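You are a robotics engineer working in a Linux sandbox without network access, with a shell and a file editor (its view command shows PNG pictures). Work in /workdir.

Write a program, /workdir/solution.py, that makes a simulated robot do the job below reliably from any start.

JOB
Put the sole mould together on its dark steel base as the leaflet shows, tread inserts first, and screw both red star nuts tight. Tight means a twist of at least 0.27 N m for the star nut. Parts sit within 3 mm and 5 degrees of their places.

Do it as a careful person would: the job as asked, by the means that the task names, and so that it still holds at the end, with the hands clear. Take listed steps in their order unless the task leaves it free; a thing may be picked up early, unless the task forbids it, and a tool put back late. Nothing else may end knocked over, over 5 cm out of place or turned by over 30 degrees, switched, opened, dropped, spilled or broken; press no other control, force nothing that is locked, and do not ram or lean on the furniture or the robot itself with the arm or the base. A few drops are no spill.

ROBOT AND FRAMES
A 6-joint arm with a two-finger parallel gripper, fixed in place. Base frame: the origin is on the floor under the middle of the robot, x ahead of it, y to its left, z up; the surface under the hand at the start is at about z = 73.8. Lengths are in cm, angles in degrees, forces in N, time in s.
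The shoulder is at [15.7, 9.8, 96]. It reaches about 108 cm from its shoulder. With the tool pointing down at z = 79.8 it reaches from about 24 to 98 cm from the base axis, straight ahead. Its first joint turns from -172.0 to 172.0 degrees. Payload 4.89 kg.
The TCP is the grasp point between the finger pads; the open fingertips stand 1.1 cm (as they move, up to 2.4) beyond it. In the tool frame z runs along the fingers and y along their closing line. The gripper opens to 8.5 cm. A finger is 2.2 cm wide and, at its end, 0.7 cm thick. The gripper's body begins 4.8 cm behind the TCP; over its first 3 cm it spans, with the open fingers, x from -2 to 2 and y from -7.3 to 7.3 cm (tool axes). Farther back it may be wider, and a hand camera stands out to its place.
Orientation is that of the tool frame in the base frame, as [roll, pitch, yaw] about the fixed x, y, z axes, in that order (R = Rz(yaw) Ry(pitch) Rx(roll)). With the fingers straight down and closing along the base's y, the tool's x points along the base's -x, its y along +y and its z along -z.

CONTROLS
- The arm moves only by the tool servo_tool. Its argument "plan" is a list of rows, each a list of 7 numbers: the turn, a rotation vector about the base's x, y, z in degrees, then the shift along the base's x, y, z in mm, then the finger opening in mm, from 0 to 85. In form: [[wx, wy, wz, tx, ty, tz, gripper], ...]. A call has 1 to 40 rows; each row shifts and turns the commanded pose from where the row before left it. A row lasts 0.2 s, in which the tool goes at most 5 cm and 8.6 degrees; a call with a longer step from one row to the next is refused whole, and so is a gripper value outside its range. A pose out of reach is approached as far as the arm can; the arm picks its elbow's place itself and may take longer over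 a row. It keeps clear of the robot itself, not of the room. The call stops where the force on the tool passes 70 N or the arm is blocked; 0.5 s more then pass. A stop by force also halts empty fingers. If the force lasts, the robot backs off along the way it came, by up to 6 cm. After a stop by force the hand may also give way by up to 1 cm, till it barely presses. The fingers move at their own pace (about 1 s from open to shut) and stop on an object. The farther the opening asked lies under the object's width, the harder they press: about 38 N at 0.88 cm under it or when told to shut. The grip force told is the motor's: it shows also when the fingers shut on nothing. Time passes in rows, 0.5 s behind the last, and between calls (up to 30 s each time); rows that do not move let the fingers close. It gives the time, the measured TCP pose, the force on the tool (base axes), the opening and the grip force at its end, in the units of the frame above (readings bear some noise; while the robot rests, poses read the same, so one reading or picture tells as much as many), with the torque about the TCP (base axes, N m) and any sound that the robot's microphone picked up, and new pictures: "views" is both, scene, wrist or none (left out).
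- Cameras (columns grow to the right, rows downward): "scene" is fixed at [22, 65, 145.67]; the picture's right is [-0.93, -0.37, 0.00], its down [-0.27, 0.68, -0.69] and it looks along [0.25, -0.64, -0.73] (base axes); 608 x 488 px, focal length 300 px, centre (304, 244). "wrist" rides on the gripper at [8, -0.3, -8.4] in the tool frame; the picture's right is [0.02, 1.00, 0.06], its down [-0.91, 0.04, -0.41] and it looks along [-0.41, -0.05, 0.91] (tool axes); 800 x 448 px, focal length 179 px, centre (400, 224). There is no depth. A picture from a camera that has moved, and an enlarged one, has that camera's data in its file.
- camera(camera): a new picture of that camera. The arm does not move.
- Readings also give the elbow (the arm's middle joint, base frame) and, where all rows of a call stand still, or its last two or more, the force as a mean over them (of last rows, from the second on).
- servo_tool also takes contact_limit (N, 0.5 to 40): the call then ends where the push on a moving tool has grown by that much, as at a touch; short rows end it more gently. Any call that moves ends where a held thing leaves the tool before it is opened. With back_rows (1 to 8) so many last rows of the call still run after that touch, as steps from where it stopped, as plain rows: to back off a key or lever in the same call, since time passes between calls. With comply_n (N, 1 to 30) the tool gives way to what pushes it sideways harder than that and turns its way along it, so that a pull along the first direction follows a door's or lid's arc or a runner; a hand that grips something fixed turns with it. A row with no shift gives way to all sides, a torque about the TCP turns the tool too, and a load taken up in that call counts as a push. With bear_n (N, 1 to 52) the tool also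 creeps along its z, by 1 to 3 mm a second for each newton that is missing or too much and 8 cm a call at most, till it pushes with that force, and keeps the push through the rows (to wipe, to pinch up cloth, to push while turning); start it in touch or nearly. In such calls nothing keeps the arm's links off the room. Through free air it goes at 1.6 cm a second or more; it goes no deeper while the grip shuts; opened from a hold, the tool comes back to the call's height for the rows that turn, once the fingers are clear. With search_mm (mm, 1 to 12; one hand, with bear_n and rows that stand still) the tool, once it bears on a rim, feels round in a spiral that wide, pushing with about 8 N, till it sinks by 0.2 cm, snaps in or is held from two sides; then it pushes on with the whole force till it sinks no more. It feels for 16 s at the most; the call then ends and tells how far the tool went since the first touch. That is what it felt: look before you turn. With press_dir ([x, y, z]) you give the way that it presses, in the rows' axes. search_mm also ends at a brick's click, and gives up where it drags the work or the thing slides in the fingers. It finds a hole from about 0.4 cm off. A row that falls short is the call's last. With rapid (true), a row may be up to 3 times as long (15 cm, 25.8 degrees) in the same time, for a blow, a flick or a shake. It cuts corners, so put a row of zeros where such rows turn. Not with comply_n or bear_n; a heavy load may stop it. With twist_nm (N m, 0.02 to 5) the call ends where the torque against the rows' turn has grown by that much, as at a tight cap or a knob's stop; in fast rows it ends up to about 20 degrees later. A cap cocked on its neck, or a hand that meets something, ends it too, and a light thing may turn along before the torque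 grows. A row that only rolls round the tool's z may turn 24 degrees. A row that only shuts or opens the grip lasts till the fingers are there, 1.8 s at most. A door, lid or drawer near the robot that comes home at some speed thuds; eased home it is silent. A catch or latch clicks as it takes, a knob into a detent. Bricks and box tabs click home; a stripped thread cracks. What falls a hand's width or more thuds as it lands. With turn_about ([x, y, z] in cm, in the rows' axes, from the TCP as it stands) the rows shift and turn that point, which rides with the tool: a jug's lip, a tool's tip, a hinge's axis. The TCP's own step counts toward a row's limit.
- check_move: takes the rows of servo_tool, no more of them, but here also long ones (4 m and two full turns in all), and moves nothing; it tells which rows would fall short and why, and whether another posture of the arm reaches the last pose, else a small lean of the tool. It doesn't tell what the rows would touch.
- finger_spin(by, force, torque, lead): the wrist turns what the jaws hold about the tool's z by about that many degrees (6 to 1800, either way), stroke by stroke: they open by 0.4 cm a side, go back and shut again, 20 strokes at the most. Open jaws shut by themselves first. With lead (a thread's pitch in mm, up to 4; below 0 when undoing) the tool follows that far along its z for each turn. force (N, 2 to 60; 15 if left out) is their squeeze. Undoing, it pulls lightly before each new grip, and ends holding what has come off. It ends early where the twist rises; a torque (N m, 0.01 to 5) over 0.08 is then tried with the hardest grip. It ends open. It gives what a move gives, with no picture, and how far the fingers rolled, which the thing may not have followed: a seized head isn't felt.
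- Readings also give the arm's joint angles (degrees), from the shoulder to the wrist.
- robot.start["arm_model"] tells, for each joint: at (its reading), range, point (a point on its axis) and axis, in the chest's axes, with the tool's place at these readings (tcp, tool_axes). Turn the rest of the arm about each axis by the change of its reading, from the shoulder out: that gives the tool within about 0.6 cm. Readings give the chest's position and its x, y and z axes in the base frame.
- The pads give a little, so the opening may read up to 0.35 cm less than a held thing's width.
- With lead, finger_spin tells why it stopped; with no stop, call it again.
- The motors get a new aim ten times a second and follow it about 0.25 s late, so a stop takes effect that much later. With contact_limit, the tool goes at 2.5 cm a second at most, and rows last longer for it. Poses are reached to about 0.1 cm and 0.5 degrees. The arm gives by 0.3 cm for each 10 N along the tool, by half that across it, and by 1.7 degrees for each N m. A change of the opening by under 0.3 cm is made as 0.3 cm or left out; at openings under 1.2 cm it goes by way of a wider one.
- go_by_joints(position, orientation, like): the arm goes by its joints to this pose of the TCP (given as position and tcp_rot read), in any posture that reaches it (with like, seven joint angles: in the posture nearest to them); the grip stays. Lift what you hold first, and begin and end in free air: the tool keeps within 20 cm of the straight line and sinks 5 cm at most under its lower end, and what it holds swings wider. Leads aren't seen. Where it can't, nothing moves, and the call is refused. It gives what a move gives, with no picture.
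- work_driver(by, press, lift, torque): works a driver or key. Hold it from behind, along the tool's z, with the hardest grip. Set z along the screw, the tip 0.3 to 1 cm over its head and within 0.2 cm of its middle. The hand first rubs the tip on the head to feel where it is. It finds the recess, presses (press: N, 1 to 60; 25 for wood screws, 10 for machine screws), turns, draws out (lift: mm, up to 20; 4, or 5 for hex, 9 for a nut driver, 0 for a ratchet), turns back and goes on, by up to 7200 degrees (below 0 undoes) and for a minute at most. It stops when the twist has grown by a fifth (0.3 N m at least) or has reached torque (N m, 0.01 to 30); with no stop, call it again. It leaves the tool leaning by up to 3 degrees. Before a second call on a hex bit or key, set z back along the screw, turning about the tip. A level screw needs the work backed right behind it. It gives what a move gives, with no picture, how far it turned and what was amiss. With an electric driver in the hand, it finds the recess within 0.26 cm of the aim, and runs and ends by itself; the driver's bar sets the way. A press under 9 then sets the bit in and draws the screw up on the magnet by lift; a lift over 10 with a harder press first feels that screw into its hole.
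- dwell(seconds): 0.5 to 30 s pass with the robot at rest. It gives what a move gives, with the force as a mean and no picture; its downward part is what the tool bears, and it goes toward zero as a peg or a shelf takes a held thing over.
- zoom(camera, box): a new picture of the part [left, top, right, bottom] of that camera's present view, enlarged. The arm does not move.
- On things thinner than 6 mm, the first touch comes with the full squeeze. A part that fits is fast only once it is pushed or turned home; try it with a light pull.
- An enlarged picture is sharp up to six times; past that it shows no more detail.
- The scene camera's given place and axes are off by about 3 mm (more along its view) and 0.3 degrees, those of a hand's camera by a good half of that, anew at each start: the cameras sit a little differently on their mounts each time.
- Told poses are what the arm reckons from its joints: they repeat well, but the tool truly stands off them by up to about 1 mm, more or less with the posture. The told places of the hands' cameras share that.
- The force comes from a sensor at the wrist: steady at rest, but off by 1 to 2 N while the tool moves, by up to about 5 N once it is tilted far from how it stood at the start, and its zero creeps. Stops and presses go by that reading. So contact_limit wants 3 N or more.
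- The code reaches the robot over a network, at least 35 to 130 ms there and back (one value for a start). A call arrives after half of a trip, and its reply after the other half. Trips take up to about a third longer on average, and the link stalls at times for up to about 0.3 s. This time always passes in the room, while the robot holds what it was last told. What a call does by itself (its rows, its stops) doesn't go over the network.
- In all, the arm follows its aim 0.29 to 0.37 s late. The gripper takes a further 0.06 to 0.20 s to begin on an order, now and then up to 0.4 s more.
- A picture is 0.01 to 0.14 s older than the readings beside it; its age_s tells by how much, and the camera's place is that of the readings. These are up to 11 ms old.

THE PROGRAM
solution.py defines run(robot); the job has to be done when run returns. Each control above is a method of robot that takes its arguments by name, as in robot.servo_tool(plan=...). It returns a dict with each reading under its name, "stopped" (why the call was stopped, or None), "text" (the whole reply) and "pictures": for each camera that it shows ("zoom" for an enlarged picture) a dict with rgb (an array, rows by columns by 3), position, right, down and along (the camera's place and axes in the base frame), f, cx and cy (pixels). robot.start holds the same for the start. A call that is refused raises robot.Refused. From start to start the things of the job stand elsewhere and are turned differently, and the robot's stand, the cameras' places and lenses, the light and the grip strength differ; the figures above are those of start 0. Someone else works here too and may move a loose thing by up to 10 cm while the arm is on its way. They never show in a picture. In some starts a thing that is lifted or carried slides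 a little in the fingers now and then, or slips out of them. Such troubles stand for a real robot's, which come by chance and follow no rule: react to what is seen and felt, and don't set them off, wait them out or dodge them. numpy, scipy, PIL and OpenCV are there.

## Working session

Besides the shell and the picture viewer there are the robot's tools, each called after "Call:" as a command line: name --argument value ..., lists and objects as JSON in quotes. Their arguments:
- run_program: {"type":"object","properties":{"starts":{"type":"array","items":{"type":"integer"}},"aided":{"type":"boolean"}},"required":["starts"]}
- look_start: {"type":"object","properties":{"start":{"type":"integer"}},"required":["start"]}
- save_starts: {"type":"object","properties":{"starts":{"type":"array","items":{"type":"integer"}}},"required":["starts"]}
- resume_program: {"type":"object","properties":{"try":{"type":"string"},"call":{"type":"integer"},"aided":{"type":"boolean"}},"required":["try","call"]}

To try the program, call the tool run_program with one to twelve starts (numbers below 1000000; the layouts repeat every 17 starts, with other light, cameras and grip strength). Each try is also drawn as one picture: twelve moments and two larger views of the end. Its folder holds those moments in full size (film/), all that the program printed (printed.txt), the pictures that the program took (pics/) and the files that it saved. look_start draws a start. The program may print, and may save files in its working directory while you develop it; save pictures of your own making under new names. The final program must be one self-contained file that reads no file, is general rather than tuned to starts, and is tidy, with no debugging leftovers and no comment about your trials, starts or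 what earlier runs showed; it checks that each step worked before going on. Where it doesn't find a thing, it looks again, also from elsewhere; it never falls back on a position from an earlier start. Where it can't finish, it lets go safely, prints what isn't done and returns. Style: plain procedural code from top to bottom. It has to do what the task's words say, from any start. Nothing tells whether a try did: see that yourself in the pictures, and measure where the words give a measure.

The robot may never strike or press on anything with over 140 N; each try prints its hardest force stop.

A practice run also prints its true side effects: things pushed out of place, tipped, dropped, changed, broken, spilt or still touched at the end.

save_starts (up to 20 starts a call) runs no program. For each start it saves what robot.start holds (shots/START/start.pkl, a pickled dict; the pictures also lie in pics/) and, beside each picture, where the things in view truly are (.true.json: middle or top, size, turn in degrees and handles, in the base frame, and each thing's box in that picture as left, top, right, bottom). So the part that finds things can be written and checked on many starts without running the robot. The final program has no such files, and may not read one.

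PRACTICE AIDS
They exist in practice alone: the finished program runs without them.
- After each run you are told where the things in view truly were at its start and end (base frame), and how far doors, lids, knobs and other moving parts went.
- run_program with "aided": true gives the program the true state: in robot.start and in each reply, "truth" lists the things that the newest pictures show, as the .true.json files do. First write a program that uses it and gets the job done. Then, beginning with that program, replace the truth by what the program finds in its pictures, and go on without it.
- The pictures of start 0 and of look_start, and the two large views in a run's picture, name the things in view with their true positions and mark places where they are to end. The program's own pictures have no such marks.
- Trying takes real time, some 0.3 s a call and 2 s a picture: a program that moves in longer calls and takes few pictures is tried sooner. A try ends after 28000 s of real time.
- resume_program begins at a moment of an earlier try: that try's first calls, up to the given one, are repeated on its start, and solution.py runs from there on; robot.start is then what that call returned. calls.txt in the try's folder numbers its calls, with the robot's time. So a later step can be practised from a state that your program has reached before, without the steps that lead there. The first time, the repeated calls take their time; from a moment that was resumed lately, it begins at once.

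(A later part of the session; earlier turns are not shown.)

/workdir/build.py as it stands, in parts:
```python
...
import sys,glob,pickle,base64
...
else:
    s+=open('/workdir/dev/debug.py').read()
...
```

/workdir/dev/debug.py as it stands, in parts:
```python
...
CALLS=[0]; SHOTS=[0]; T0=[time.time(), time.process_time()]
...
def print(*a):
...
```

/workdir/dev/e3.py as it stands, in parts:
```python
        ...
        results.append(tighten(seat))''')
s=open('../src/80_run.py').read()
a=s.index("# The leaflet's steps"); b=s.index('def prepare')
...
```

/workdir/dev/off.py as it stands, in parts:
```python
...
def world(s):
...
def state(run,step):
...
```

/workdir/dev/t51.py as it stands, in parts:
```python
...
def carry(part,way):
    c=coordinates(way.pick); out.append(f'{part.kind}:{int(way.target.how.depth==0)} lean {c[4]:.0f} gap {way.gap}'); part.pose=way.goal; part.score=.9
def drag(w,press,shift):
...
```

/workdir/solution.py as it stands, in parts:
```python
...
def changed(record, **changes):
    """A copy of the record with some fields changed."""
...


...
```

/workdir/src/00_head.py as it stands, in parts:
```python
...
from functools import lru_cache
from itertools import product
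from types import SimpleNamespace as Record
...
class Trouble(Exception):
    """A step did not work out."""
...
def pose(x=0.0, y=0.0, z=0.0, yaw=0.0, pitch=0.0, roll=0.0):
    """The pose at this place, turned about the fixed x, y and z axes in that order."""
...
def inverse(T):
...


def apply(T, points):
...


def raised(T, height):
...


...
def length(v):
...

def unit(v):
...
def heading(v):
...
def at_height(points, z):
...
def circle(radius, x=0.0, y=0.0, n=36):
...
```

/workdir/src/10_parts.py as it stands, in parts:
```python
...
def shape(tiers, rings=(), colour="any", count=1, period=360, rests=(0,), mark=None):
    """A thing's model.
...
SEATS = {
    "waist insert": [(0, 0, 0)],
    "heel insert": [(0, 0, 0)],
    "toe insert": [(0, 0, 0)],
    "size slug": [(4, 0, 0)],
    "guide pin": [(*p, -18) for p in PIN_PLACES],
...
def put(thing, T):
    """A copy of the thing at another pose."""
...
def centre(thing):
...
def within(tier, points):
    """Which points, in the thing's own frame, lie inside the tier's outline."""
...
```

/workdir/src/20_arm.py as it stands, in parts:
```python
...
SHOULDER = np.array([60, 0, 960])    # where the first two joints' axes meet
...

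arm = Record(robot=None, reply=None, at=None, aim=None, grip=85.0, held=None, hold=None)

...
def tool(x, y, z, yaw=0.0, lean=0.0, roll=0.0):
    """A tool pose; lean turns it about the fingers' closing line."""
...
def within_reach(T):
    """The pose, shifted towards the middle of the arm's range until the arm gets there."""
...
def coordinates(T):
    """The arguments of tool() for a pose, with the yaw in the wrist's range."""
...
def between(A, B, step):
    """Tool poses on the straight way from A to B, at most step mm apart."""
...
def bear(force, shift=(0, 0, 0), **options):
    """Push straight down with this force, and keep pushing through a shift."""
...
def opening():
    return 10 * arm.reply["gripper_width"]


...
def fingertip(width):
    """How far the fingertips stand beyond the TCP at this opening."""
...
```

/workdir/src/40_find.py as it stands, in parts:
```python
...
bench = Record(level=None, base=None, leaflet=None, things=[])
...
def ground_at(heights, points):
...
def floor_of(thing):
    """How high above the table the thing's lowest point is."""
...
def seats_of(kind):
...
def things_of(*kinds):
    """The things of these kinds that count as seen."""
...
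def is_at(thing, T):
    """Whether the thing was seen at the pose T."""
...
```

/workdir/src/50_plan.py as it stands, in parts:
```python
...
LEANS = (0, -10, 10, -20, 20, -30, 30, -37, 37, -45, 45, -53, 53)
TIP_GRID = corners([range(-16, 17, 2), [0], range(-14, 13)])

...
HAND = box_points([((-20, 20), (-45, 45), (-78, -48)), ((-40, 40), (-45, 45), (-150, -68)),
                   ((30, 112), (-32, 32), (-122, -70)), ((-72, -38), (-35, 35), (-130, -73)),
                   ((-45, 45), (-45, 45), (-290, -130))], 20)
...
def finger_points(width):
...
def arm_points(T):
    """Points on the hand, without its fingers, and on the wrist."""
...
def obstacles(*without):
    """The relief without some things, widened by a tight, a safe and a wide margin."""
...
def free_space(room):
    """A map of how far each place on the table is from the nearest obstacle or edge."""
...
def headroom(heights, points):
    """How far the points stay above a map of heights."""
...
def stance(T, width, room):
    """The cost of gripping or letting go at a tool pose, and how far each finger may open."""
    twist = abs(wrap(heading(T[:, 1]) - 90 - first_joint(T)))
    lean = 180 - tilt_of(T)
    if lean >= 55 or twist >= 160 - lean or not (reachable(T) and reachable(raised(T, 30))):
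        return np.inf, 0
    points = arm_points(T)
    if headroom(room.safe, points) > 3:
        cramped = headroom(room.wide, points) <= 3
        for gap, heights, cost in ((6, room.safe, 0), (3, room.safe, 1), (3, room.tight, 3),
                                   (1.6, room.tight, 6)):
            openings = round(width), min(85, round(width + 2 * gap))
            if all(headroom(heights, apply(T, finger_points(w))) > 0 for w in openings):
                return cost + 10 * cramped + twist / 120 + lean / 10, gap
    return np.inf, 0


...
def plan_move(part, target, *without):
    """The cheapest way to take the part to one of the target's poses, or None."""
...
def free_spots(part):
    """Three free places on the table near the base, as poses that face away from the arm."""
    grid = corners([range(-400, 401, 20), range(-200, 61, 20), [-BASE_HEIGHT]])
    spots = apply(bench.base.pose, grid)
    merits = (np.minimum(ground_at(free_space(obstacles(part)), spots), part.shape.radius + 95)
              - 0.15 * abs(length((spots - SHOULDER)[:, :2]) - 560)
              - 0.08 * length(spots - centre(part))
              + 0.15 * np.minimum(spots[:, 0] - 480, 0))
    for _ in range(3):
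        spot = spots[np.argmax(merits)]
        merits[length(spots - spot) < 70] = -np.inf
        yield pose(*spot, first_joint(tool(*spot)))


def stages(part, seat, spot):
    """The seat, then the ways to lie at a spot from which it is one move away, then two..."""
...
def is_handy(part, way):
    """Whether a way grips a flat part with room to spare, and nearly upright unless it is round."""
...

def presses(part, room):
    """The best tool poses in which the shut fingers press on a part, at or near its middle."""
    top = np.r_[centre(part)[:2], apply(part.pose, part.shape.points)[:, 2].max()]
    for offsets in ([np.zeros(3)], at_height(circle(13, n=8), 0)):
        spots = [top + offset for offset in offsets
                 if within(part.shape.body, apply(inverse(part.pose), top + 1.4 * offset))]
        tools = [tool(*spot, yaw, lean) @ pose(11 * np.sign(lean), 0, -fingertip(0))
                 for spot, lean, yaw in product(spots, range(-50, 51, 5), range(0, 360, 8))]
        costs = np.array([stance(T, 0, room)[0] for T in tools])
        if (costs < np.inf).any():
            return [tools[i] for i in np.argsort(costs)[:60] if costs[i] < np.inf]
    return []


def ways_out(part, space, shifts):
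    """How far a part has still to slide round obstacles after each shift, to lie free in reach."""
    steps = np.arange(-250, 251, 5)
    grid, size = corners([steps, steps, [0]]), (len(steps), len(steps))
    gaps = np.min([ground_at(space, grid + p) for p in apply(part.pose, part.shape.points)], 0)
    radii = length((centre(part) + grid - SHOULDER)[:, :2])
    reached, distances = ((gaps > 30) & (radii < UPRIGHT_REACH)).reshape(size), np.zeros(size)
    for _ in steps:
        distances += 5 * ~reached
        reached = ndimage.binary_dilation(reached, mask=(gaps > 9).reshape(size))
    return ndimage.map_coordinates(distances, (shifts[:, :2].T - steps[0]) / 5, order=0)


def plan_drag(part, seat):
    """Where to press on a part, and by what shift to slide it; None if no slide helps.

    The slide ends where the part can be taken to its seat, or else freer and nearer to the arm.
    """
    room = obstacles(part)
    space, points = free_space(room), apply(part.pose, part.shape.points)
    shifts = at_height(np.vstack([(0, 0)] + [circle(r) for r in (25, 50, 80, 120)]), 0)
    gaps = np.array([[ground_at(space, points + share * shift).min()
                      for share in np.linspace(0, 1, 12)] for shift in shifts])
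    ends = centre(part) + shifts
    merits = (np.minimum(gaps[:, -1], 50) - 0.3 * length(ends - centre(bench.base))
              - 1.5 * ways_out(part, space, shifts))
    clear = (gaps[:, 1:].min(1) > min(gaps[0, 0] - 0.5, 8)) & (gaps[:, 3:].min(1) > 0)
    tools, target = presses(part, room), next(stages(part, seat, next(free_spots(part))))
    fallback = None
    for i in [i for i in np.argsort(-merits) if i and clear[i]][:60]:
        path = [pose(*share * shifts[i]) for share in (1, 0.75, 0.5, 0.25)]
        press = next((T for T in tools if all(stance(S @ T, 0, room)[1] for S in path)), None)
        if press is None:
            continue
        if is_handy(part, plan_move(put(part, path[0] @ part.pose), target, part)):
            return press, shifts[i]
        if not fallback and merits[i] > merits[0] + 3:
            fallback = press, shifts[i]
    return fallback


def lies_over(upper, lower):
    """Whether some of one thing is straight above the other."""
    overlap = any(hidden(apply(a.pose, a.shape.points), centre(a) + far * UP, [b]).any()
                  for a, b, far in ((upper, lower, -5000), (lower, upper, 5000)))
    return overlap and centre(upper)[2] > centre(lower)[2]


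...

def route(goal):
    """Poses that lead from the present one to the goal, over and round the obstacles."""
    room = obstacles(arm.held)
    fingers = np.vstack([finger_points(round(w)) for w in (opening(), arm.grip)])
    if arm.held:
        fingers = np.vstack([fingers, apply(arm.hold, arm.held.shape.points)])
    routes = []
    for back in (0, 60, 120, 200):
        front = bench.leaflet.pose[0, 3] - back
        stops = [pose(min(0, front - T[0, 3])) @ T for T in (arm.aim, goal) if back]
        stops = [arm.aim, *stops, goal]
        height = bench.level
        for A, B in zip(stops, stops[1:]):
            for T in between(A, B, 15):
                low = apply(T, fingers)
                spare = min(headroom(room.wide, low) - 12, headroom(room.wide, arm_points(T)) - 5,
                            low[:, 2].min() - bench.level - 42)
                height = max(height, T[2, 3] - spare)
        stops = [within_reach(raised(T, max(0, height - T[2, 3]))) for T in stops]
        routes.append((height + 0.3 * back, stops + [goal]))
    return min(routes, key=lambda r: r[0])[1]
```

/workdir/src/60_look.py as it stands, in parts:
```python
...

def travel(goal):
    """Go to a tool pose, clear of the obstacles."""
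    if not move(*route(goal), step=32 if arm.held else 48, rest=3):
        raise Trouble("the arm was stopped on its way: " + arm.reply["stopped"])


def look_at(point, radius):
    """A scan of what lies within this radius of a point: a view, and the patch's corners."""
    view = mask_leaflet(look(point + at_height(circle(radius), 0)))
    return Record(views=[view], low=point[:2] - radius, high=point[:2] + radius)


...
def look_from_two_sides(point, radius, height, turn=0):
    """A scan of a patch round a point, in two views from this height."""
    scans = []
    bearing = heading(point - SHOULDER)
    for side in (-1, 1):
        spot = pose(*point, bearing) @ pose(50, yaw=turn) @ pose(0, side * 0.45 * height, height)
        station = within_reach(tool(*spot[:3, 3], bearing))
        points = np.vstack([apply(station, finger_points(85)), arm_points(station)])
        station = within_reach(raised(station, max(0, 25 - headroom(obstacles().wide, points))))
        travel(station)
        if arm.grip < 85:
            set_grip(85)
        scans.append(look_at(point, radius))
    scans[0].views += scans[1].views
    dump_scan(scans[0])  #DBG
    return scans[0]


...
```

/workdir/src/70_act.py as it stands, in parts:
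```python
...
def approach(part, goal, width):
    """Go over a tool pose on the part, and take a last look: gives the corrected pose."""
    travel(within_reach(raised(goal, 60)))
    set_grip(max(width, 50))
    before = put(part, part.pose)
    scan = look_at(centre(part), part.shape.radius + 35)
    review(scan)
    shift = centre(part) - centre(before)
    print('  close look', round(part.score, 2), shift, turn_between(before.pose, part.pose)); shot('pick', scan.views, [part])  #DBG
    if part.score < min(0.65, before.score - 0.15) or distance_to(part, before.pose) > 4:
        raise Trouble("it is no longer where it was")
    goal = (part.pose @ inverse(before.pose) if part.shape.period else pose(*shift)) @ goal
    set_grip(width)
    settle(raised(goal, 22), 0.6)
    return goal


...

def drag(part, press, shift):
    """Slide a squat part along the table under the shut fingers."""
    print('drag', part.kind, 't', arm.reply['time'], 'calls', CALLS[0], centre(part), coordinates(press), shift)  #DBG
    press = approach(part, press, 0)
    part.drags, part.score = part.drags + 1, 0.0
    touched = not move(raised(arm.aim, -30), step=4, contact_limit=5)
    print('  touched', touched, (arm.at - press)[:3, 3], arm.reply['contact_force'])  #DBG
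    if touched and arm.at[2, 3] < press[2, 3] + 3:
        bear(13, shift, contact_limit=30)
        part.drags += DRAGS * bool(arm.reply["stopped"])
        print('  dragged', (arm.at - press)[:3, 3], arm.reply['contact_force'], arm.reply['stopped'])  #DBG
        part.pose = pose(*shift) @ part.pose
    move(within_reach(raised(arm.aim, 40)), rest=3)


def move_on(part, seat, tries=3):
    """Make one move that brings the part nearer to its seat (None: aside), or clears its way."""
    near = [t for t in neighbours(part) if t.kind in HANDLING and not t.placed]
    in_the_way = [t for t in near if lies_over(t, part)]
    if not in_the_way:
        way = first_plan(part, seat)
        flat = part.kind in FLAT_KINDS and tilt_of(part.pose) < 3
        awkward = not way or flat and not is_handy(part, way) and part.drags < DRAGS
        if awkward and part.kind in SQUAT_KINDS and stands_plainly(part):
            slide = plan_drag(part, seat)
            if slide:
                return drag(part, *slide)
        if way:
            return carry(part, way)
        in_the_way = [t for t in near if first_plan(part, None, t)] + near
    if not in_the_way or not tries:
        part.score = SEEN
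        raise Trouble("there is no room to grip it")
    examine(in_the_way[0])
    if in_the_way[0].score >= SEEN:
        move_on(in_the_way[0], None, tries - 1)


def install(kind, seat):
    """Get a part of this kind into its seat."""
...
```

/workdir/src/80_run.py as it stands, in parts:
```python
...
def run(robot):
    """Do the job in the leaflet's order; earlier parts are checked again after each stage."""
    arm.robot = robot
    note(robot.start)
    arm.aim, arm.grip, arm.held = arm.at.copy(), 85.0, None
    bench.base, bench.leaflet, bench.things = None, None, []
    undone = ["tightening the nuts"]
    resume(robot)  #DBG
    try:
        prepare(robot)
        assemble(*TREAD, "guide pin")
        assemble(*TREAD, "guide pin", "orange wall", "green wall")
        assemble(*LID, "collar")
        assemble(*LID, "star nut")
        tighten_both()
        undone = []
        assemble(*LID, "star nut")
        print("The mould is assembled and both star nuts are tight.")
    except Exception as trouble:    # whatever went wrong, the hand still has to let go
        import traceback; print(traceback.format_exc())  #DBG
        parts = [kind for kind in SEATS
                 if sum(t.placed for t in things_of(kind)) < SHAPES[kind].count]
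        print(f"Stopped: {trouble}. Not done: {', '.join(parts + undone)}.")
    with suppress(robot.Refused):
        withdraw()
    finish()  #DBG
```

```bash
cd /workdir/dev && cat > t52.py <<'E'
from off import *
state('036_start85','1')
part=things_of('heel insert')[0]
print('leaflet',bench.leaflet.pose, 'grip',arm.grip)
press=tool(947.99,256.18,771.52,-8,-10)
goal=within_reach(raised(press,60))
R=route(goal); print([coordinates(T).round() for T in R])
aims=[arm.aim]
for g in R:
    if not np.allclose(g,aims[-1]): aims+=between(aims[-1],g,48)[1:]
L=inverse(bench.leaflet.pose)
def dist(P):
    q=apply(L,P); d=np.c_[np.maximum(abs(q[:,0])-210,0),np.maximum(abs(q[:,1]-150)-150,0),np.maximum(abs(q[:,2]+1.5)-1.5,0)]
    return length(d).min().round()
room=obstacles()
for i,T in enumerate(aims):
    print(i,coordinates(T).round(),'f85',dist(apply(T,finger_points(85))),'f0',dist(apply(T,finger_points(0))),'hand',dist(apply(T,HAND)),'arm',dist(arm_points(T)), headroom(room.wide,apply(T,finger_points(85))).round())
E
python t52.py; cd ..; grep -h -A6 "^drag" runs/0[2-3]*/log.txt | grep -v "scan\|close look\|^--\|at pick\|gripped" | cut -c1-150 | tail -150 | awk '/^drag/||/dragged/|| / t [0-9]/' | head -120
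```

```text
leaflet [[ -0.14   0.5   -0.86 808.42]
 [ -0.99  -0.07   0.12   0.17]
 [  0.     0.87   0.5  742.36]
 [  0.     0.     0.     1.  ]] grip 85.0
[array([695.,  17., 971.,  -4.,  -0.,  -0.]), array([944., 255., 971.,  -8., -10.,   0.]), array([948., 256., 832.,  -8., -10.,   0.])]
0 [695.  17. 907.  -4.  -0.  -0.] f85 164.0 f0 160.0 hand 154.0 arm 154.0 135.0
1 [695.  17. 939.  -4.  -0.  -0.] f85 180.0 f0 176.0 hand 170.0 arm 170.0 167.0
2 [695.  17. 971.  -4.  -0.  -0.] f85 196.0 f0 192.0 hand 186.0 arm 186.0 199.0
3 [726.  47. 971.  -5.  -1.  -0.] f85 173.0 f0 168.0 hand 165.0 arm 165.0 199.0
4 [757.  77. 971.  -5.  -3.  -0.] f85 150.0 f0 145.0 hand 144.0 arm 144.0 202.0
5 [789. 106. 971.  -6.  -4.  -0.] f85 128.0 f0 122.0 hand 124.0 arm 124.0 214.0
6 [820. 136. 971.  -6.  -5.   0.] f85 105.0 f0 99.0 hand 103.0 arm 103.0 183.0
7 [851. 166. 971.  -7.  -6.  -0.] f85 82.0 f0 75.0 hand 83.0 arm 83.0 142.0
8 [882. 196. 971.  -7.  -8.   0.] f85 59.0 f0 52.0 hand 66.0 arm 66.0 95.0
9 [913. 225. 971.  -8.  -9.  -0.] f85 37.0 f0 35.0 hand 55.0 arm 55.0 49.0
10 [944. 255. 971.  -8. -10.   0.] f85 18.0 f0 33.0 hand 47.0 arm 47.0 13.0
11 [946. 255. 924.  -8. -10.   0.] f85 8.0 f0 13.0 hand 25.0 arm 25.0 -34.0
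12 [947. 256. 878.  -8. -10.  -0.] f85 0.0 f0 11.0 hand 18.0 arm 18.0 -81.0
13 [948. 256. 832.  -8. -10.  -0.] f85 0.0 f0 11.0 hand 18.0 arm 18.0 -127.0
drag green wall t 536.3 calls 313 [ 730.79 -613.96  750.46] [ 730.79 -613.96  780.92  -48.      0.      0.  ] [-103.37  -37.62    0.  ]
  dragged [-101.61  -38.39    0.72] [0.7, -1.0, 11.3] None
drag waist insert t 51.0 calls 35 [890.57 286.19 752.49] [890.65 283.87 782.79 -88.   -20.    -0.  ] [-65.78  23.94   0.  ]
  dragged [-63.35  22.91  -3.9 ] [4.7, -2.5, 12.3] None
drag waist insert t 118.8 calls 53 [829.14 307.46 751.9 ] [829.14 307.46 779.86  40.    -0.     0.  ] [-17.5   30.31   0.  ]
  dragged [-15.04  27.72   0.83] [4.6, -5.8, 12.2] None
drag toe insert t 197.9 calls 107 [698.21 105.91 734.82] [698.21 105.91 762.87   0.    -0.     0.  ] [ 0. 70.  0.]
  dragged [ 1.48 67.58  0.56] [-0.8, -7.2, 12.5] None
drag toe insert t 166.7 calls 86 [ 943.82 -205.77  754.29] [ 945.79 -204.54  784.69   32.    -20.     -0.  ] [ -6.08 -34.47   0.  ]
  dragged [ -4.85 -34.03   0.05] [-1.5, 2.2, 11.9] None
drag collar t 974.8 calls 526 [814.35  21.24 747.63] [809.23  22.7  777.48 -16.   -37.     0.  ] [-68.94  12.16   0.  ]
  dragged [-68.29  10.78  -1.96] [1.4, 0.7, 13.5] None
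drag orange wall t 1046.0 calls 533 [644.96 387.74 745.57] [644.96 387.74 776.02  24.    -0.     0.  ] [-68.94 -12.16   0.  ]
  dragged [-67.39 -11.39   0.42] [3.4, 0.4, 11.3] None
drag waist insert t 51.3 calls 35 [878.62 509.88 735.28] [880.74 510.82 765.58  24.   -20.     0.  ] [  19.1  -108.33    0.  ]
  dragged [  19.95 -106.69   -4.15] [-0.5, 2.9, 12.4] None
drag waist insert t 144.9 calls 71 [994.99 429.09 735.06] [989.71 428.35 764.91   8.   -37.    -0.  ] [-23.94 -65.78   0.  ]
  dragged [-23.14 -64.83  -6.78] [1.2, 1.2, 11.3] None
drag waist insert t 186.3 calls 92 [974.42 364.94 735.54] [976.71 365.27 765.84   8.   -20.     0.  ] [-68.94 -12.16   0.  ]
  dragged [-67.61 -11.14  -5.47] [1.5, -0.3, 12.5] None
drag toe insert t 166.7 calls 87 [ 943.61 -205.79  754.21] [ 945.58 -204.56  784.61   32.    -20.     -0.  ] [ -6.08 -34.47   0.  ]
  dragged [ -5.12 -33.67   0.32] [-1.7, 3.4, 12.3] None
drag orange wall t 1063.9 calls 516 [644.97 387.79 745.57] [644.97 387.79 776.02  24.    -0.     0.  ] [-68.94 -12.16   0.  ]
  dragged [-67.72 -10.81   0.36] [4.2, -0.6, 12.8] None
drag waist insert t 53.2 calls 35 [860.44 281.25 743.97] [861.99 279.53 774.26 -48.   -20.    -0.  ] [-17.5   30.31   0.  ]
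  dragged [-14.22  29.78  -2.35] [0.9, -2.0, 13.5] None
drag heel insert t 117.0 calls 59 [346.61 -61.35 743.  ] [339.78 -55.62 771.93 -40.     5.     0.  ] [ 78.78 -13.89   0.  ]
  dragged [ 77.86 -14.29  -0.35] [-4.1, 0.0, 11.8] None
drag orange wall t 440.8 calls 260 [654.96 199.57 745.09] [654.96 199.57 775.55   8.     0.     0.  ] [-19.15  16.07   0.  ]
  dragged [-15.81  13.56   0.65] [6.8, -5.8, 13.1] None
drag orange wall t 475.8 calls 281 [654.98 199.46 745.19] [654.98 199.46 775.64   8.     0.     0.  ] [-21.65 -12.5    0.  ]
  dragged [-18.17 -10.27   0.43] [7.3, 4.7, 13.5] None
drag orange wall t 507.1 calls 299 [654.88 199.35 745.14] [654.88 199.35 775.59   8.     0.     0.  ] [-19.15  16.07   0.  ]
  dragged [-16.61  14.97   0.72] [4.3, -0.9, 14.2] None
drag toe insert t 162.0 calls 76 [355.68  18.7  748.67] [347.54  22.33 777.59 -24.     5.     0.  ] [  41.04 -112.76    0.  ]
  dragged [  42.08 -113.39   -0.42] [0.8, 4.2, 13.5] None
drag green wall t 455.9 calls 267 [ 731.76 -614.51  751.04] [ 731.76 -614.51  781.49  -48.      0.      0.  ] [-75.18 -27.36   0.  ]
  dragged [-73.86 -27.63   0.71] [3.4, 0.5, 14.6] None
drag toe insert t 158.9 calls 79 [698.15 106.85 736.11] [698.15 106.85 764.16   0.    -0.     0.  ] [ 0. 80.  0.]
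  dragged [ 1.48 78.97 -0.61] [-1.0, -4.5, 14.4] None
drag waist insert t 52.1 calls 35 [878.49 510.   734.21] [882.65 511.86 764.21  24.   -15.     0.  ] [-118.18   20.84    0.  ]
  dragged [-112.58   20.     -3.37] [6.7, 0.9, 12.0] None
drag waist insert t 51.3 calls 35 [860.22 282.16 744.4 ] [861.77 280.43 774.7  -48.   -20.    -0.  ] [-12.5   21.65   0.  ]
  dragged [-10.37  20.75  -4.83] [0.9, -1.2, 12.4] None
drag heel insert t 116.7 calls 57 [941.29 257.12 741.91] [947.99 256.18 771.52  -8.   -10.     0.  ] [ 8.68 49.24  0.  ]
drag heel insert t 142.4 calls 58 [941.29 257.12 741.91] [947.99 256.18 771.52  -8.   -10.     0.  ] [ 8.68 49.24  0.  ]
drag heel insert t 164.6 calls 59 [941.29 257.12 741.91] [947.99 256.18 771.52  -8.   -10.     0.  ] [ 8.68 49.24  0.  ]
drag heel insert t 186.8 calls 60 [941.29 257.12 741.91] [947.99 256.18 771.52  -8.   -10.     0.  ] [ 8.68 49.24  0.  ]
drag heel insert t 208.4 calls 61 [941.29 257.12 741.91] [947.99 256.18 771.52  -8.   -10.     0.  ] [ 8.68 49.24  0.  ]
  dragged [ 8.92 47.48 -8.27] [-3.4, -5.9, 10.4] None
drag heel insert t 260.3 calls 79 [941.93 257.4  741.52] [946.44 256.76 771.61  -8.   -15.     0.  ] [17.1  46.98  0.  ]
  dragged [17.16 44.76 -8.06] [-4.7, -5.6, 10.1] None
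drag heel insert t 314.1 calls 96 [940.1  256.57 741.78] [946.79 255.63 771.38  -8.   -10.     0.  ] [ 8.68 49.24  0.  ]
  dragged [ 9.09 47.21 -8.21] [-2.2, -5.5, 9.8] None
drag heel insert t 370.5 calls 115 [940.06 256.07 741.82] [946.76 255.13 771.42  -8.   -10.     0.  ] [ 8.68 49.24  0.  ]
  dragged [ 8.49 47.14 -8.13] [-2.4, -6.4, 10.0] None
drag heel insert t 427.9 calls 136 [939.16 255.9  742.08] [945.85 254.96 771.68  -8.   -10.     0.  ] [ 8.68 49.24  0.  ]
  dragged [ 8.97 46.85 -8.35] [-1.2, -6.9, 10.4] None
drag heel insert t 482.6 calls 155 [938.58 255.01 742.01] [945.27 254.07 771.61  -8.   -10.     0.  ] [ 8.68 49.24  0.  ]
  dragged [ 9.57 47.26 -8.34] [-0.9, -6.0, 9.8] None
drag heel insert t 537.0 calls 173 [938.28 254.11 741.48] [944.97 253.17 771.09  -8.   -10.     0.  ] [17.1  46.98  0.  ]
  dragged [ 5.92 18.06  0.71] [0.0, 1.4, 2.6] stopped in row 10: the force on the tool changed by as much as was asked; the commanded pose now lies on
drag heel insert t 589.4 calls 190 [938.07 253.96 741.81] [944.76 253.01 771.42  -8.   -10.     0.  ] [17.1  46.98  0.  ]
  dragged [16.22 44.79 -8.41] [-3.2, -5.6, 10.3] None
drag heel insert t 644.2 calls 209 [938.   253.73 741.42] [944.7  252.79 771.02  -8.   -10.     0.  ] [17.1  46.98  0.  ]
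  dragged [17.46 45.76 -7.92] [-3.7, -6.2, 12.0] None
drag heel insert t 695.5 calls 226 [937.31 252.43 741.28] [944.01 251.48 770.89  -8.   -10.     0.  ] [17.1  46.98  0.  ]
  dragged [17.07 44.57 -8.18] [-4.2, -7.2, 12.9] None
drag heel insert t 748.0 calls 244 [936.22 251.62 741.67] [932.13 256.85 771.31 128.    40.     0.  ] [17.1  46.98  0.  ]
  dragged [ 1.73  4.37 -0.12] [-4.8, -5.1, 12.8] None
drag heel insert t 800.2 calls 264 [936.11 251.78 741.66] [932.02 257.02 771.3  128.    40.     0.  ] [17.1  46.98  0.  ]
  dragged [ 1.73  4.14 -0.12] [-3.5, -6.7, 12.6] None
```

```bash
cd /workdir && cp -r src src_v036 && python - <<'E'
import re
def sub(f,a,b):
    s=open(f).read(); assert s.count(a)==1,(f,a,s.count(a)); open(f,'w').write(s.replace(a,b))
def between(f,a,b,new):
    s=open(f).read(); i=s.index(a); j=s.index(b,i) if b else len(s); open(f,'w').write(s[:i]+new+s[j:])
sub('src/00_head.py','from itertools import product','from itertools import groupby, product')
sub('src/20_arm.py','''arm = Record(robot=None, reply=None, at=None, aim=None, grip=85.0, held=None, hold=None)''',
'''arm = Record(robot=None, reply=None, at=None, aim=None, grip=85.0, held=None, hold=None,
             knocked=False)''')
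P='src/50_plan.py'
sub(P,'''TIP_GRID = corners''','''LOOK_HEIGHT, LOOK_WIDTH = 60, 50    # the hand's height and least opening at a last look
TIP_GRID = corners''')
sub(P,'''    points = arm_points(T)
    if headroom(room.safe, points) > 3:
''','''    looking = finger_points(round(np.clip(width + 12, LOOK_WIDTH, 85)))
    points = np.vstack([arm_points(T), apply(raised(T, LOOK_HEIGHT), looking)])
    if headroom(room.safe, points) > 3:
''')
between(P,'def presses(','def ways_out','''def pokes(spots, room):
    """The best tool poses that put the tips of the shut fingers at one of these spots."""
    tools = [tool(*spot, yaw, lean) @ pose(11 * np.sign(lean), 0, -fingertip(0))
             for spot, lean, yaw in product(spots, range(-50, 51, 5), range(0, 360, 8))]
    costs = np.array([stance(T, 0, room)[0] for T in tools])
    return [tools[i] for i in np.argsort(costs)[:60] if costs[i] < np.inf]


def presses(part, room):
    """The best tool poses in which the shut fingers press on a part, at or near its middle."""
    top = np.r_[centre(part)[:2], apply(part.pose, part.shape.points)[:, 2].max()]
    around = [top + offset for offset in at_height(circle(13, n=8), 0)
              if within(part.shape.body, apply(inverse(part.pose), top + 1.4 * offset))]
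    return pokes([top], room) or pokes(around, room)


def pushes(part, shift, room):
    """The best tool poses from which the shut fingers push a part along a shift."""
    frame = pose(*centre(part)[:2], bench.level, heading(shift))
    along, across, _ = apply(inverse(frame) @ part.pose, part.shape.points).T
    return pokes([apply(frame, [along[abs(across) < 12].min() - 14, 0, 2])], room)


''')
between(P,'def plan_drag(','def lies_over','''def plan_drag(part, seat, pushed):
    """From which tool pose, and by what shift, to slide a part; None if no slide helps.

    The slide ends where the part can be taken to its seat, or else freer and nearer to the arm.
    """
    room, room_with_part = obstacles(part), obstacles()
    space, points = free_space(room), apply(part.pose, part.shape.points)
    radii = (35, 60) if pushed else (25, 50, 80, 120)
    shifts = at_height(np.vstack([(0, 0)] + [circle(r) for r in radii]), 0)
    gaps = np.array([[ground_at(space, points + share * shift).min()
                      for share in np.linspace(0, 1, 12)] for shift in shifts])
    ends = centre(part) + shifts
    merits = (np.minimum(gaps[:, -1], 50) - 0.3 * length(ends - centre(bench.base))
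              - 1.5 * ways_out(part, space, shifts))
    clear = (gaps[:, 1:].min(1) > min(gaps[0, 0] - 0.5, 8)) & (gaps[:, 3:].min(1) > 0)
    on_top, target = presses(part, room), next(stages(part, seat, next(free_spots(part))))
    fallback = None
    for i in [i for i in np.argsort(-merits) if i and clear[i]][:60]:
        tools = pushes(part, shifts[i], room_with_part) if pushed else on_top
        path = [pose(*share * shifts[i]) for share in (1, 0.75, 0.5, 0.25)]
        start = next((T for T in tools if all(stance(S @ T, 0, room)[1] for S in path)), None)
        if start is None:
            continue
        if is_handy(part, plan_move(put(part, path[0] @ part.pose), target, part)):
            return start, shifts[i]
        if not fallback and merits[i] > merits[0] + 3:
            fallback = start, shifts[i]
    return fallback


''')
between(P,'def route(',None,'''def leeway(T, heights):
    """How far the hand and what it holds stay above a map of heights, at a tool pose."""
    points = [finger_points(round(width)) for width in (opening(), arm.grip)]
    if arm.held:
        points.append(apply(arm.hold, arm.held.shape.points))
    return min(headroom(heights, apply(T, np.vstack(points))), headroom(heights, arm_points(T)) + 7)


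def route(goal):
    """The legs that lead to the goal, over and round the obstacles: (passes close by, end)."""
    heights = obstacles(arm.held).wide
    cruising = np.maximum(heights, bench.level + 30) + 12
    routes = []
    for back in (0, 60, 120, 200):
        front = bench.leaflet.pose[0, 3] - back
        stops = [pose(min(0, front - T[0, 3])) @ T for T in (arm.aim, goal) if back]
        stops = [arm.aim, *stops, goal]
        height = max(T[2, 3] - leeway(T, cruising)
                     for A, B in zip(stops, stops[1:]) for T in between(A, B, 15))
        stops = [within_reach(raised(T, max(0, height - T[2, 3]))) for T in stops]
        legs = [(any(leeway(T, heights) < 0 for T in between(A, B, 15)), B)
                for A, B in zip([arm.aim, *stops], [*stops, goal])]
        routes.append((height + 0.3 * back + 300 * sum(close for close, _ in legs), legs))
    return min(routes, key=lambda r: r[0])[1]

''')
L='src/60_look.py'
between(L,'def travel(','def look_at','''def travel(goal):
    """Go to a tool pose; slowly and by feel close to obstacles, or once the hand has met one."""
    for slow, legs in groupby(route(goal), key=lambda leg: leg[0] or arm.knocked):
        options = {"contact_limit": 15} if slow else {}
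        print('  slow leg', coordinates(arm.aim), coordinates(goal)) if slow else None  #DBG
        if not move(*[end for _, end in legs], step=32 if arm.held else 48, rest=3, **options):
            arm.knocked |= not slow and "held thing" not in arm.reply["stopped"]
            raise Trouble("the arm was stopped on its way: " + arm.reply["stopped"])


''')
sub(L,'''        points = np.vstack([apply(station, finger_points(85)), arm_points(station)])
        station = within_reach(raised(station, max(0, 25 - headroom(obstacles().wide, points))))
''','''        for _ in range(3):
            points = np.vstack([apply(station, finger_points(85)), arm_points(station)])
            station = within_reach(raised(station, max(0, 25 - headroom(heights, points))))
''')
sub(L,'''    bearing = heading(point - SHOULDER)
''','''    bearing, heights = heading(point - SHOULDER), obstacles().wide
''')
A='src/70_act.py'
sub(A,'''    travel(within_reach(raised(goal, 60)))
    set_grip(max(width, 50))
''','''    looking = max(width, LOOK_WIDTH)
    if arm.grip > looking:
        set_grip(looking)
    travel(within_reach(raised(goal, LOOK_HEIGHT)))
    if arm.grip < looking:
        set_grip(looking)
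''')
between(A,'def drag(','def move_on','''def drag(part, start, shift, pushed):
    """Slide a squat part along the table, in front of the shut fingers or under them."""
    print('drag', 'pushed' * pushed, part.kind, 't', arm.reply['time'], 'calls', CALLS[0], centre(part), coordinates(start), shift)  #DBG
    start = approach(part, start, 0)
    low = raised(arm.aim, -22)
    if pushed:
        move(low, pose(*shift) @ low, step=4, contact_limit=10)
    elif not move(raised(low, -8), step=4, contact_limit=5) and arm.at[2, 3] < start[2, 3] + 3:
        bear(22 if part.drags else 13, shift, contact_limit=30)
    print('  dragged', (arm.at - start)[:3, 3], arm.reply['contact_force'], arm.reply['stopped'])  #DBG
    part.pose, part.score, part.drags = pose(*shift) @ part.pose, 0.0, part.drags + 1
    move(within_reach(raised(arm.aim, 40)), step=15, rest=3)


''')
sub(A,'''            slide = plan_drag(part, seat)
            if slide:
                return drag(part, *slide)
''','''            for pushed in (part.drags % 2, 1 - part.drags % 2):    # in turn, as either may skid
                slide = plan_drag(part, seat, pushed)
                if slide:
                    return drag(part, *slide, pushed)
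''')
sub('src/80_run.py','''arm.aim, arm.grip, arm.held = arm.at.copy(), 85.0, None''','''arm.aim, arm.grip, arm.held, arm.knocked = arm.at.copy(), 85.0, None, False''')
E
tail -5 src_v036/50_plan.py | cat -A | tail -4; head -3 src/60_look.py | cat -A
cat > dev/t53.py <<'E'
"""Monte Carlo with routes: t53.py kinds N layouts ; N=0: natural layout.  SKID=1: presses never move the part."""
from off import *
import off
SKID=os.environ.get('SKID')
def leafdist(P):
    q=apply(inverse(bench.leaflet.pose),P); d=np.c_[np.maximum(abs(q[:,0])-210,0),np.maximum(abs(q[:,1]-150)-150,0),np.maximum(abs(q[:,2]+1.5)-1.5,0)]
    return length(d).min()
def move(*goals,step=30,rest=1,**o):
    for g in goals:
        d=min(leafdist(np.vstack([apply(T,finger_points(round(arm.grip))),arm_points(T)])) for T in between(arm.aim,g,8))
        if d<(6 if o else 15): out.append(f'!{"slow" if o else "FAST"} {d:.0f}')
        elif o and not np.allclose(g,arm.aim): out.append(f'(slow {length((g-arm.aim)[:3,3]):.0f})')
        arm.aim=arm.at=g
    return True
def set_grip(w): arm.grip=w; arm.reply={'gripper_width':w/10}
def look_at(p,r): return Record(views=[])
def examine(p):
    look_from_two_sides(centre(p),0,100+p.shape.radius); p.score=max(p.score,.9)
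def appr(T,w):
    l=max(w,50); set_grip(min(arm.grip,l)); travel(within_reach(raised(T,60))); set_grip(l); move(arm.aim,contact_limit=1); set_grip(w); arm.aim=T; move(T,contact_limit=1)
def carry(part,way):
    appr(way.pick,min(85,way.width+2*way.gap)); set_grip(way.width); arm.held,arm.hold=part,way.hold; arm.aim=raised(way.pick,30)
    travel(raised(way.goal@inverse(way.hold),way.target.how.depth+15)); arm.held=None; arm.aim=raised(way.goal@inverse(way.hold),50)
    c=coordinates(way.pick)
    if N or way.target.how.depth==0 or abs(c[4])>1: out.append(f'{part.kind}:{int(way.target.how.depth==0)} lean {c[4]:.0f} gap {way.gap}')
    part.pose=way.goal; part.score=.9
def drag(w,start,shift,pushed):
    appr(start,0); arm.aim=raised(pose(*shift)@start,40)
    out.append(f'{"push" if pushed else "drag"} {w.kind} {shift[:2].round()}@{coordinates(start)[3]:.0f}/{coordinates(start)[4]:.0f}'); w.drags+=1
    w.pose=pose(*(shift-7*unit(shift) if pushed else shift*(not SKID)))@w.pose
    look_from_two_sides(centre(w),0,230); examine(w)
off.carry=carry; off.drag=drag; off.examine=off.recover=examine; off.move=move; off.set_grip=set_grip; off.look_at=look_at; off.dump_scan=lambda s:0; off.print=lambda *a:0
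KINDS=sys.argv[1].split(','); N=int(sys.argv[2]); n=bad=0
for s in map(int,sys.argv[3:]):
    world(s); orig=[put(t,t.pose) for t in bench.things]; arm.aim=arm.at=tool(470,0,1070); set_grip(85)
    if not N:
        out=[]; t0=time.time()
        try: [install(k,T) for k in SEATS for T in seats_of(k)]
        except Trouble as e: out.append('FAIL '+str(e))
        print(s,round(time.time()-t0),'; '.join(out),flush=True)
    for ki,kind in enumerate(SEATS):
        if not any(k in kind for k in KINDS): continue
        for i in range(N):
            rng=np.random.default_rng([s,ki,i]); bench.things=[put(t,t.pose) for t in orig]
            for k in list(SEATS)[:ki]:
                for t,S in zip(things_of(k),seats_of(k)): t.pose,t.placed=S,True
            P=things_of(kind)[i%len(things_of(kind))]; room=obstacles(P); c=centre(P)
            for _ in range(50):
                T=pose(*c+pose(yaw=rng.uniform(0,360))[:3,0]*rng.uniform(50,100),rng.uniform(-15,15))@pose(*-c)@raised(P.pose,-floor_of(P))
                if ground_at(room.safe,apply(T,np.vstack([P.shape.points,P.shape.middle]))).max()<bench.level+1: break
            if os.environ.get("FAR") and length((centre(put(P,T))-SHOULDER)[:2])<740: continue
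            P.pose=T; c=centre(P); out=[]; seat=seats_of(kind)[0]; n+=1; t0=time.time(); arm.aim=tool(600,0,900); arm.held=None
            try:
                examine(P)
                for _ in range(12):
                    if is_at(P,seat): break
                    move_on(P,seat)
                else: raise Trouble('loop')
                if len([o for o in out if o[0]!='('])>4 or any(o[0]=='!' for o in out): print('odd',s,kind,i,c[:2].round(),out,flush=True)
            except Trouble as e:
                bad+=1; print('FAIL',s,kind,i,c[:2].round(),'r',round(length((c-SHOULDER)[:2])),'leaf',apply(pose(roll=60)@inverse(bench.leaflet.pose),c)[:2].round(),e,out[:4],round(time.time()-t0),flush=True)
print(bad,'of',n)
E
cd dev; (timeout 570 python t53.py x 0 0 1 2 3 4 5 6 7 8 > /tmp/a.txt 2>&1 & timeout 570 python t53.py x 0 9 10 11 12 13 14 15 16 > /tmp/b.txt 2>&1 ; wait); cat /tmp/a.txt /tmp/b.txt
```

```text
        stops = [within_reach(raised(T, max(0, height - T[2, 3]))) for T in stops]$
        routes.append((height + 0.3 * back, stops + [goal]))$
    return min(routes, key=lambda r: r[0])[1]$
$
$
# ---------------------------------------------------------------- looking around$
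$
0 39 drag heel insert [-16.  19.]@-64/-25; (slow 69); (slow 85); sprue bush:0 lean -20 gap 6
1 20 heel insert:0 lean 10 gap 6; drag orange wall [-19.  16.]@8/0
2 23 drag toe insert [  41. -113.]@-24/5; drag green wall [-75. -27.]@-48/0
3 51 drag waist insert [-75.  27.]@-88/-20; waist insert:0 lean 10 gap 6; vent pin:1 lean -0 gap 6; vent pin:0 lean 37 gap 6
4 19 vent pin:1 lean -0 gap 6
5 43 drag toe insert [ 0. 80.]@0/-0; (slow 53); collar:0 lean -30 gap 6
6 29 drag toe insert [-16. -19.]@-24/-0; !FAST 13; vent pin:1 lean 53 gap 6; vent pin:0 lean 45 gap 6
7 17 vent pin:1 lean 0 gap 6
8 22 drag orange wall [-75. -27.]@24/-0
0 of 0
9 16 green wall:0 lean 10 gap 6; collar:0 lean 10 gap 6
10 47 drag waist insert [-118.   21.]@24/-15; !slow 5; vent pin:0 lean -10 gap 3; star nut:1 lean -20 gap 6
11 19 guide pin:0 lean -10 gap 6
12 18 waist insert:0 lean -10 gap 6
13 26 vent pin:1 lean 53 gap 6; vent pin:0 lean 37 gap 6; (slow 46); collar:0 lean -30 gap 6
14 24 drag waist insert [ 0. 25.]@-48/-20
15 32 heel insert:1 lean -10 gap 6; guide pin:0 lean -10 gap 6; vent pin:1 lean -0 gap 3; vent pin:0 lean 37 gap 6
16 17 size slug:0 lean -10 gap 3
0 of 0
```

```bash
cd /workdir && python - <<'E'
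def sub(f,a,b):
    s=open(f).read(); assert s.count(a)==1,(f,a,s.count(a)); open(f,'w').write(s.replace(a,b))
P='src/50_plan.py'
sub(P,'''    return min(routes, key=lambda r: r[0])[1]

''','''    return min(routes, key=lambda r: r[0])[1]
''')
sub(P,'''    cruising = np.maximum(heights, bench.level + 30) + 12
''','''    cruising = np.maximum(heights, bench.level + 30) + 12
    vicinity = cv2.dilate(heights, np.ones((25, 25)))
''')
sub(P,'any(leeway(T, heights) < 0','any(leeway(T, vicinity) < 0')
sub('dev/t53.py','''        if d<(6 if o else 15): out.append(f'!{"slow" if o else "FAST"} {d:.0f}')''','''        if d<(10 if o else 22): out.append(f'!{"slow" if o else "FAST"} {d:.0f} hand {leafdist(apply(g,HAND)):.0f} knuckle {leafdist(arm_points(g)[len(HAND):]):.0f} {coordinates(g).round()}')''')
E
cd dev; (timeout 570 python t53.py x 0 0 1 2 3 4 5 6 7 8 > /tmp/a.txt 2>&1 & timeout 570 python t53.py x 0 9 10 11 12 13 14 15 16 > /tmp/b.txt 2>&1 ; wait); cat /tmp/a.txt /tmp/b.txt
```

```text
0 40 (slow 193); drag heel insert [-16.  19.]@-64/-25; (slow 57); !slow 8 hand 30 knuckle 74 [925. 277. 820.  11.  -0.   0.]; (slow 85); (slow 170); (slow 29); (slow 297); (slow 93); (slow 7); (slow 15); sprue bush:0 lean -20 gap 6
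1 19 heel insert:0 lean 10 gap 6; (slow 29); !slow 9 hand 19 knuckle 154 [ 782. -339.  796.  -13.   -0.    0.]; drag orange wall [-19.  16.]@8/0; (slow 15); (slow 7)
2 21 drag toe insert [  41. -113.]@-24/5; (slow 182); drag green wall [-75. -27.]@-48/0; (slow 13); !slow 9 hand 21 knuckle 158 [775.  82. 776.   0.  -0.   0.]; (slow 44); (slow 13)
3 48 (slow 175); drag waist insert [-75.  27.]@-88/-20; waist insert:0 lean 10 gap 6; (slow 29); (slow 15); vent pin:1 lean -0 gap 6; (slow 21); vent pin:0 lean 37 gap 6; (slow 46); (slow 46)
4 17 (slow 29); (slow 207); vent pin:1 lean -0 gap 6; (slow 13); (slow 13); (slow 46)
5 41 drag toe insert [ 0. 80.]@0/-0; (slow 29); (slow 13); (slow 15); (slow 218); (slow 53); (slow 448); collar:0 lean -30 gap 6; (slow 46)
6 29 (slow 29); (slow 109); drag toe insert [-16. -19.]@-24/-0; (slow 109); (slow 58); (slow 383); (slow 41); vent pin:1 lean 53 gap 6; (slow 13); vent pin:0 lean 45 gap 6; (slow 15); (slow 46)
7 18 (slow 144); vent pin:1 lean 0 gap 6; (slow 15); (slow 15)
8 23 (slow 200); (slow 117); drag orange wall [-75. -27.]@24/-0; (slow 7); (slow 97); (slow 82); (slow 7)
0 of 0
9 18 (slow 396); green wall:0 lean 10 gap 6; (slow 13); (slow 142); (slow 96); (slow 13); collar:0 lean 10 gap 6
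10 46 drag waist insert [-118.   21.]@24/-15; (slow 145); (slow 166); (slow 15); !slow 5 hand 19 knuckle 197 [863.  40. 765.   0. -10.   0.]; (slow 36); (slow 5); vent pin:0 lean -10 gap 3; star nut:1 lean -20 gap 6
11 18 (slow 29); (slow 40); guide pin:0 lean -10 gap 6; (slow 15); (slow 15)
12 17 waist insert:0 lean -10 gap 6; (slow 29); (slow 29); (slow 78); (slow 36); (slow 8); (slow 46); (slow 134); (slow 7); (slow 15)
13 25 (slow 29); (slow 372); (slow 46); (slow 13); vent pin:1 lean 53 gap 6; (slow 18); vent pin:0 lean 37 gap 6; (slow 86); (slow 1); !slow 10 hand 36 knuckle 146 [827. 184. 834. -75. -30.   0.]; (slow 86); collar:0 lean -30 gap 6
14 21 (slow 534); (slow 3); drag waist insert [ 0. 25.]@-48/-20; (slow 98); (slow 46); (slow 46); (slow 29); (slow 7); (slow 7); (slow 45)
15 31 (slow 140); (slow 46); (slow 140); heel insert:1 lean -10 gap 6; (slow 48); (slow 29); !slow 7 hand 21 knuckle 175 [ 845. -332.  801.  -18.  -10.    0.]; (slow 8); guide pin:0 lean -10 gap 6; vent pin:1 lean -0 gap 3; (slow 15); (slow 18); vent pin:0 lean 37 gap 6; (slow 47)
16 16 (slow 29); (slow 6); !slow 9 hand 23 knuckle 170 [745. 228. 764.  15. -10.  -0.]; size slug:0 lean -10 gap 3; (slow 42); (slow 7); (slow 7)
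0 of 0
```

```bash
cd /workdir && python build.py && cat >> solution.py <<'E'
_make_thing=make_thing
def make_thing(k,T): return changed(_make_thing(k,T),drags=1)
_assemble=assemble
def assemble(*k):
    if 'top plate' in k: raise Trouble('end of push test')
    _assemble(*k)
E
cd dev; (SKID=1 nohup python t53.py x 0 0 1 2 3 5 6 8 10 14 > /tmp/a.txt 2>&1 &)
```

```text
(no output)
```

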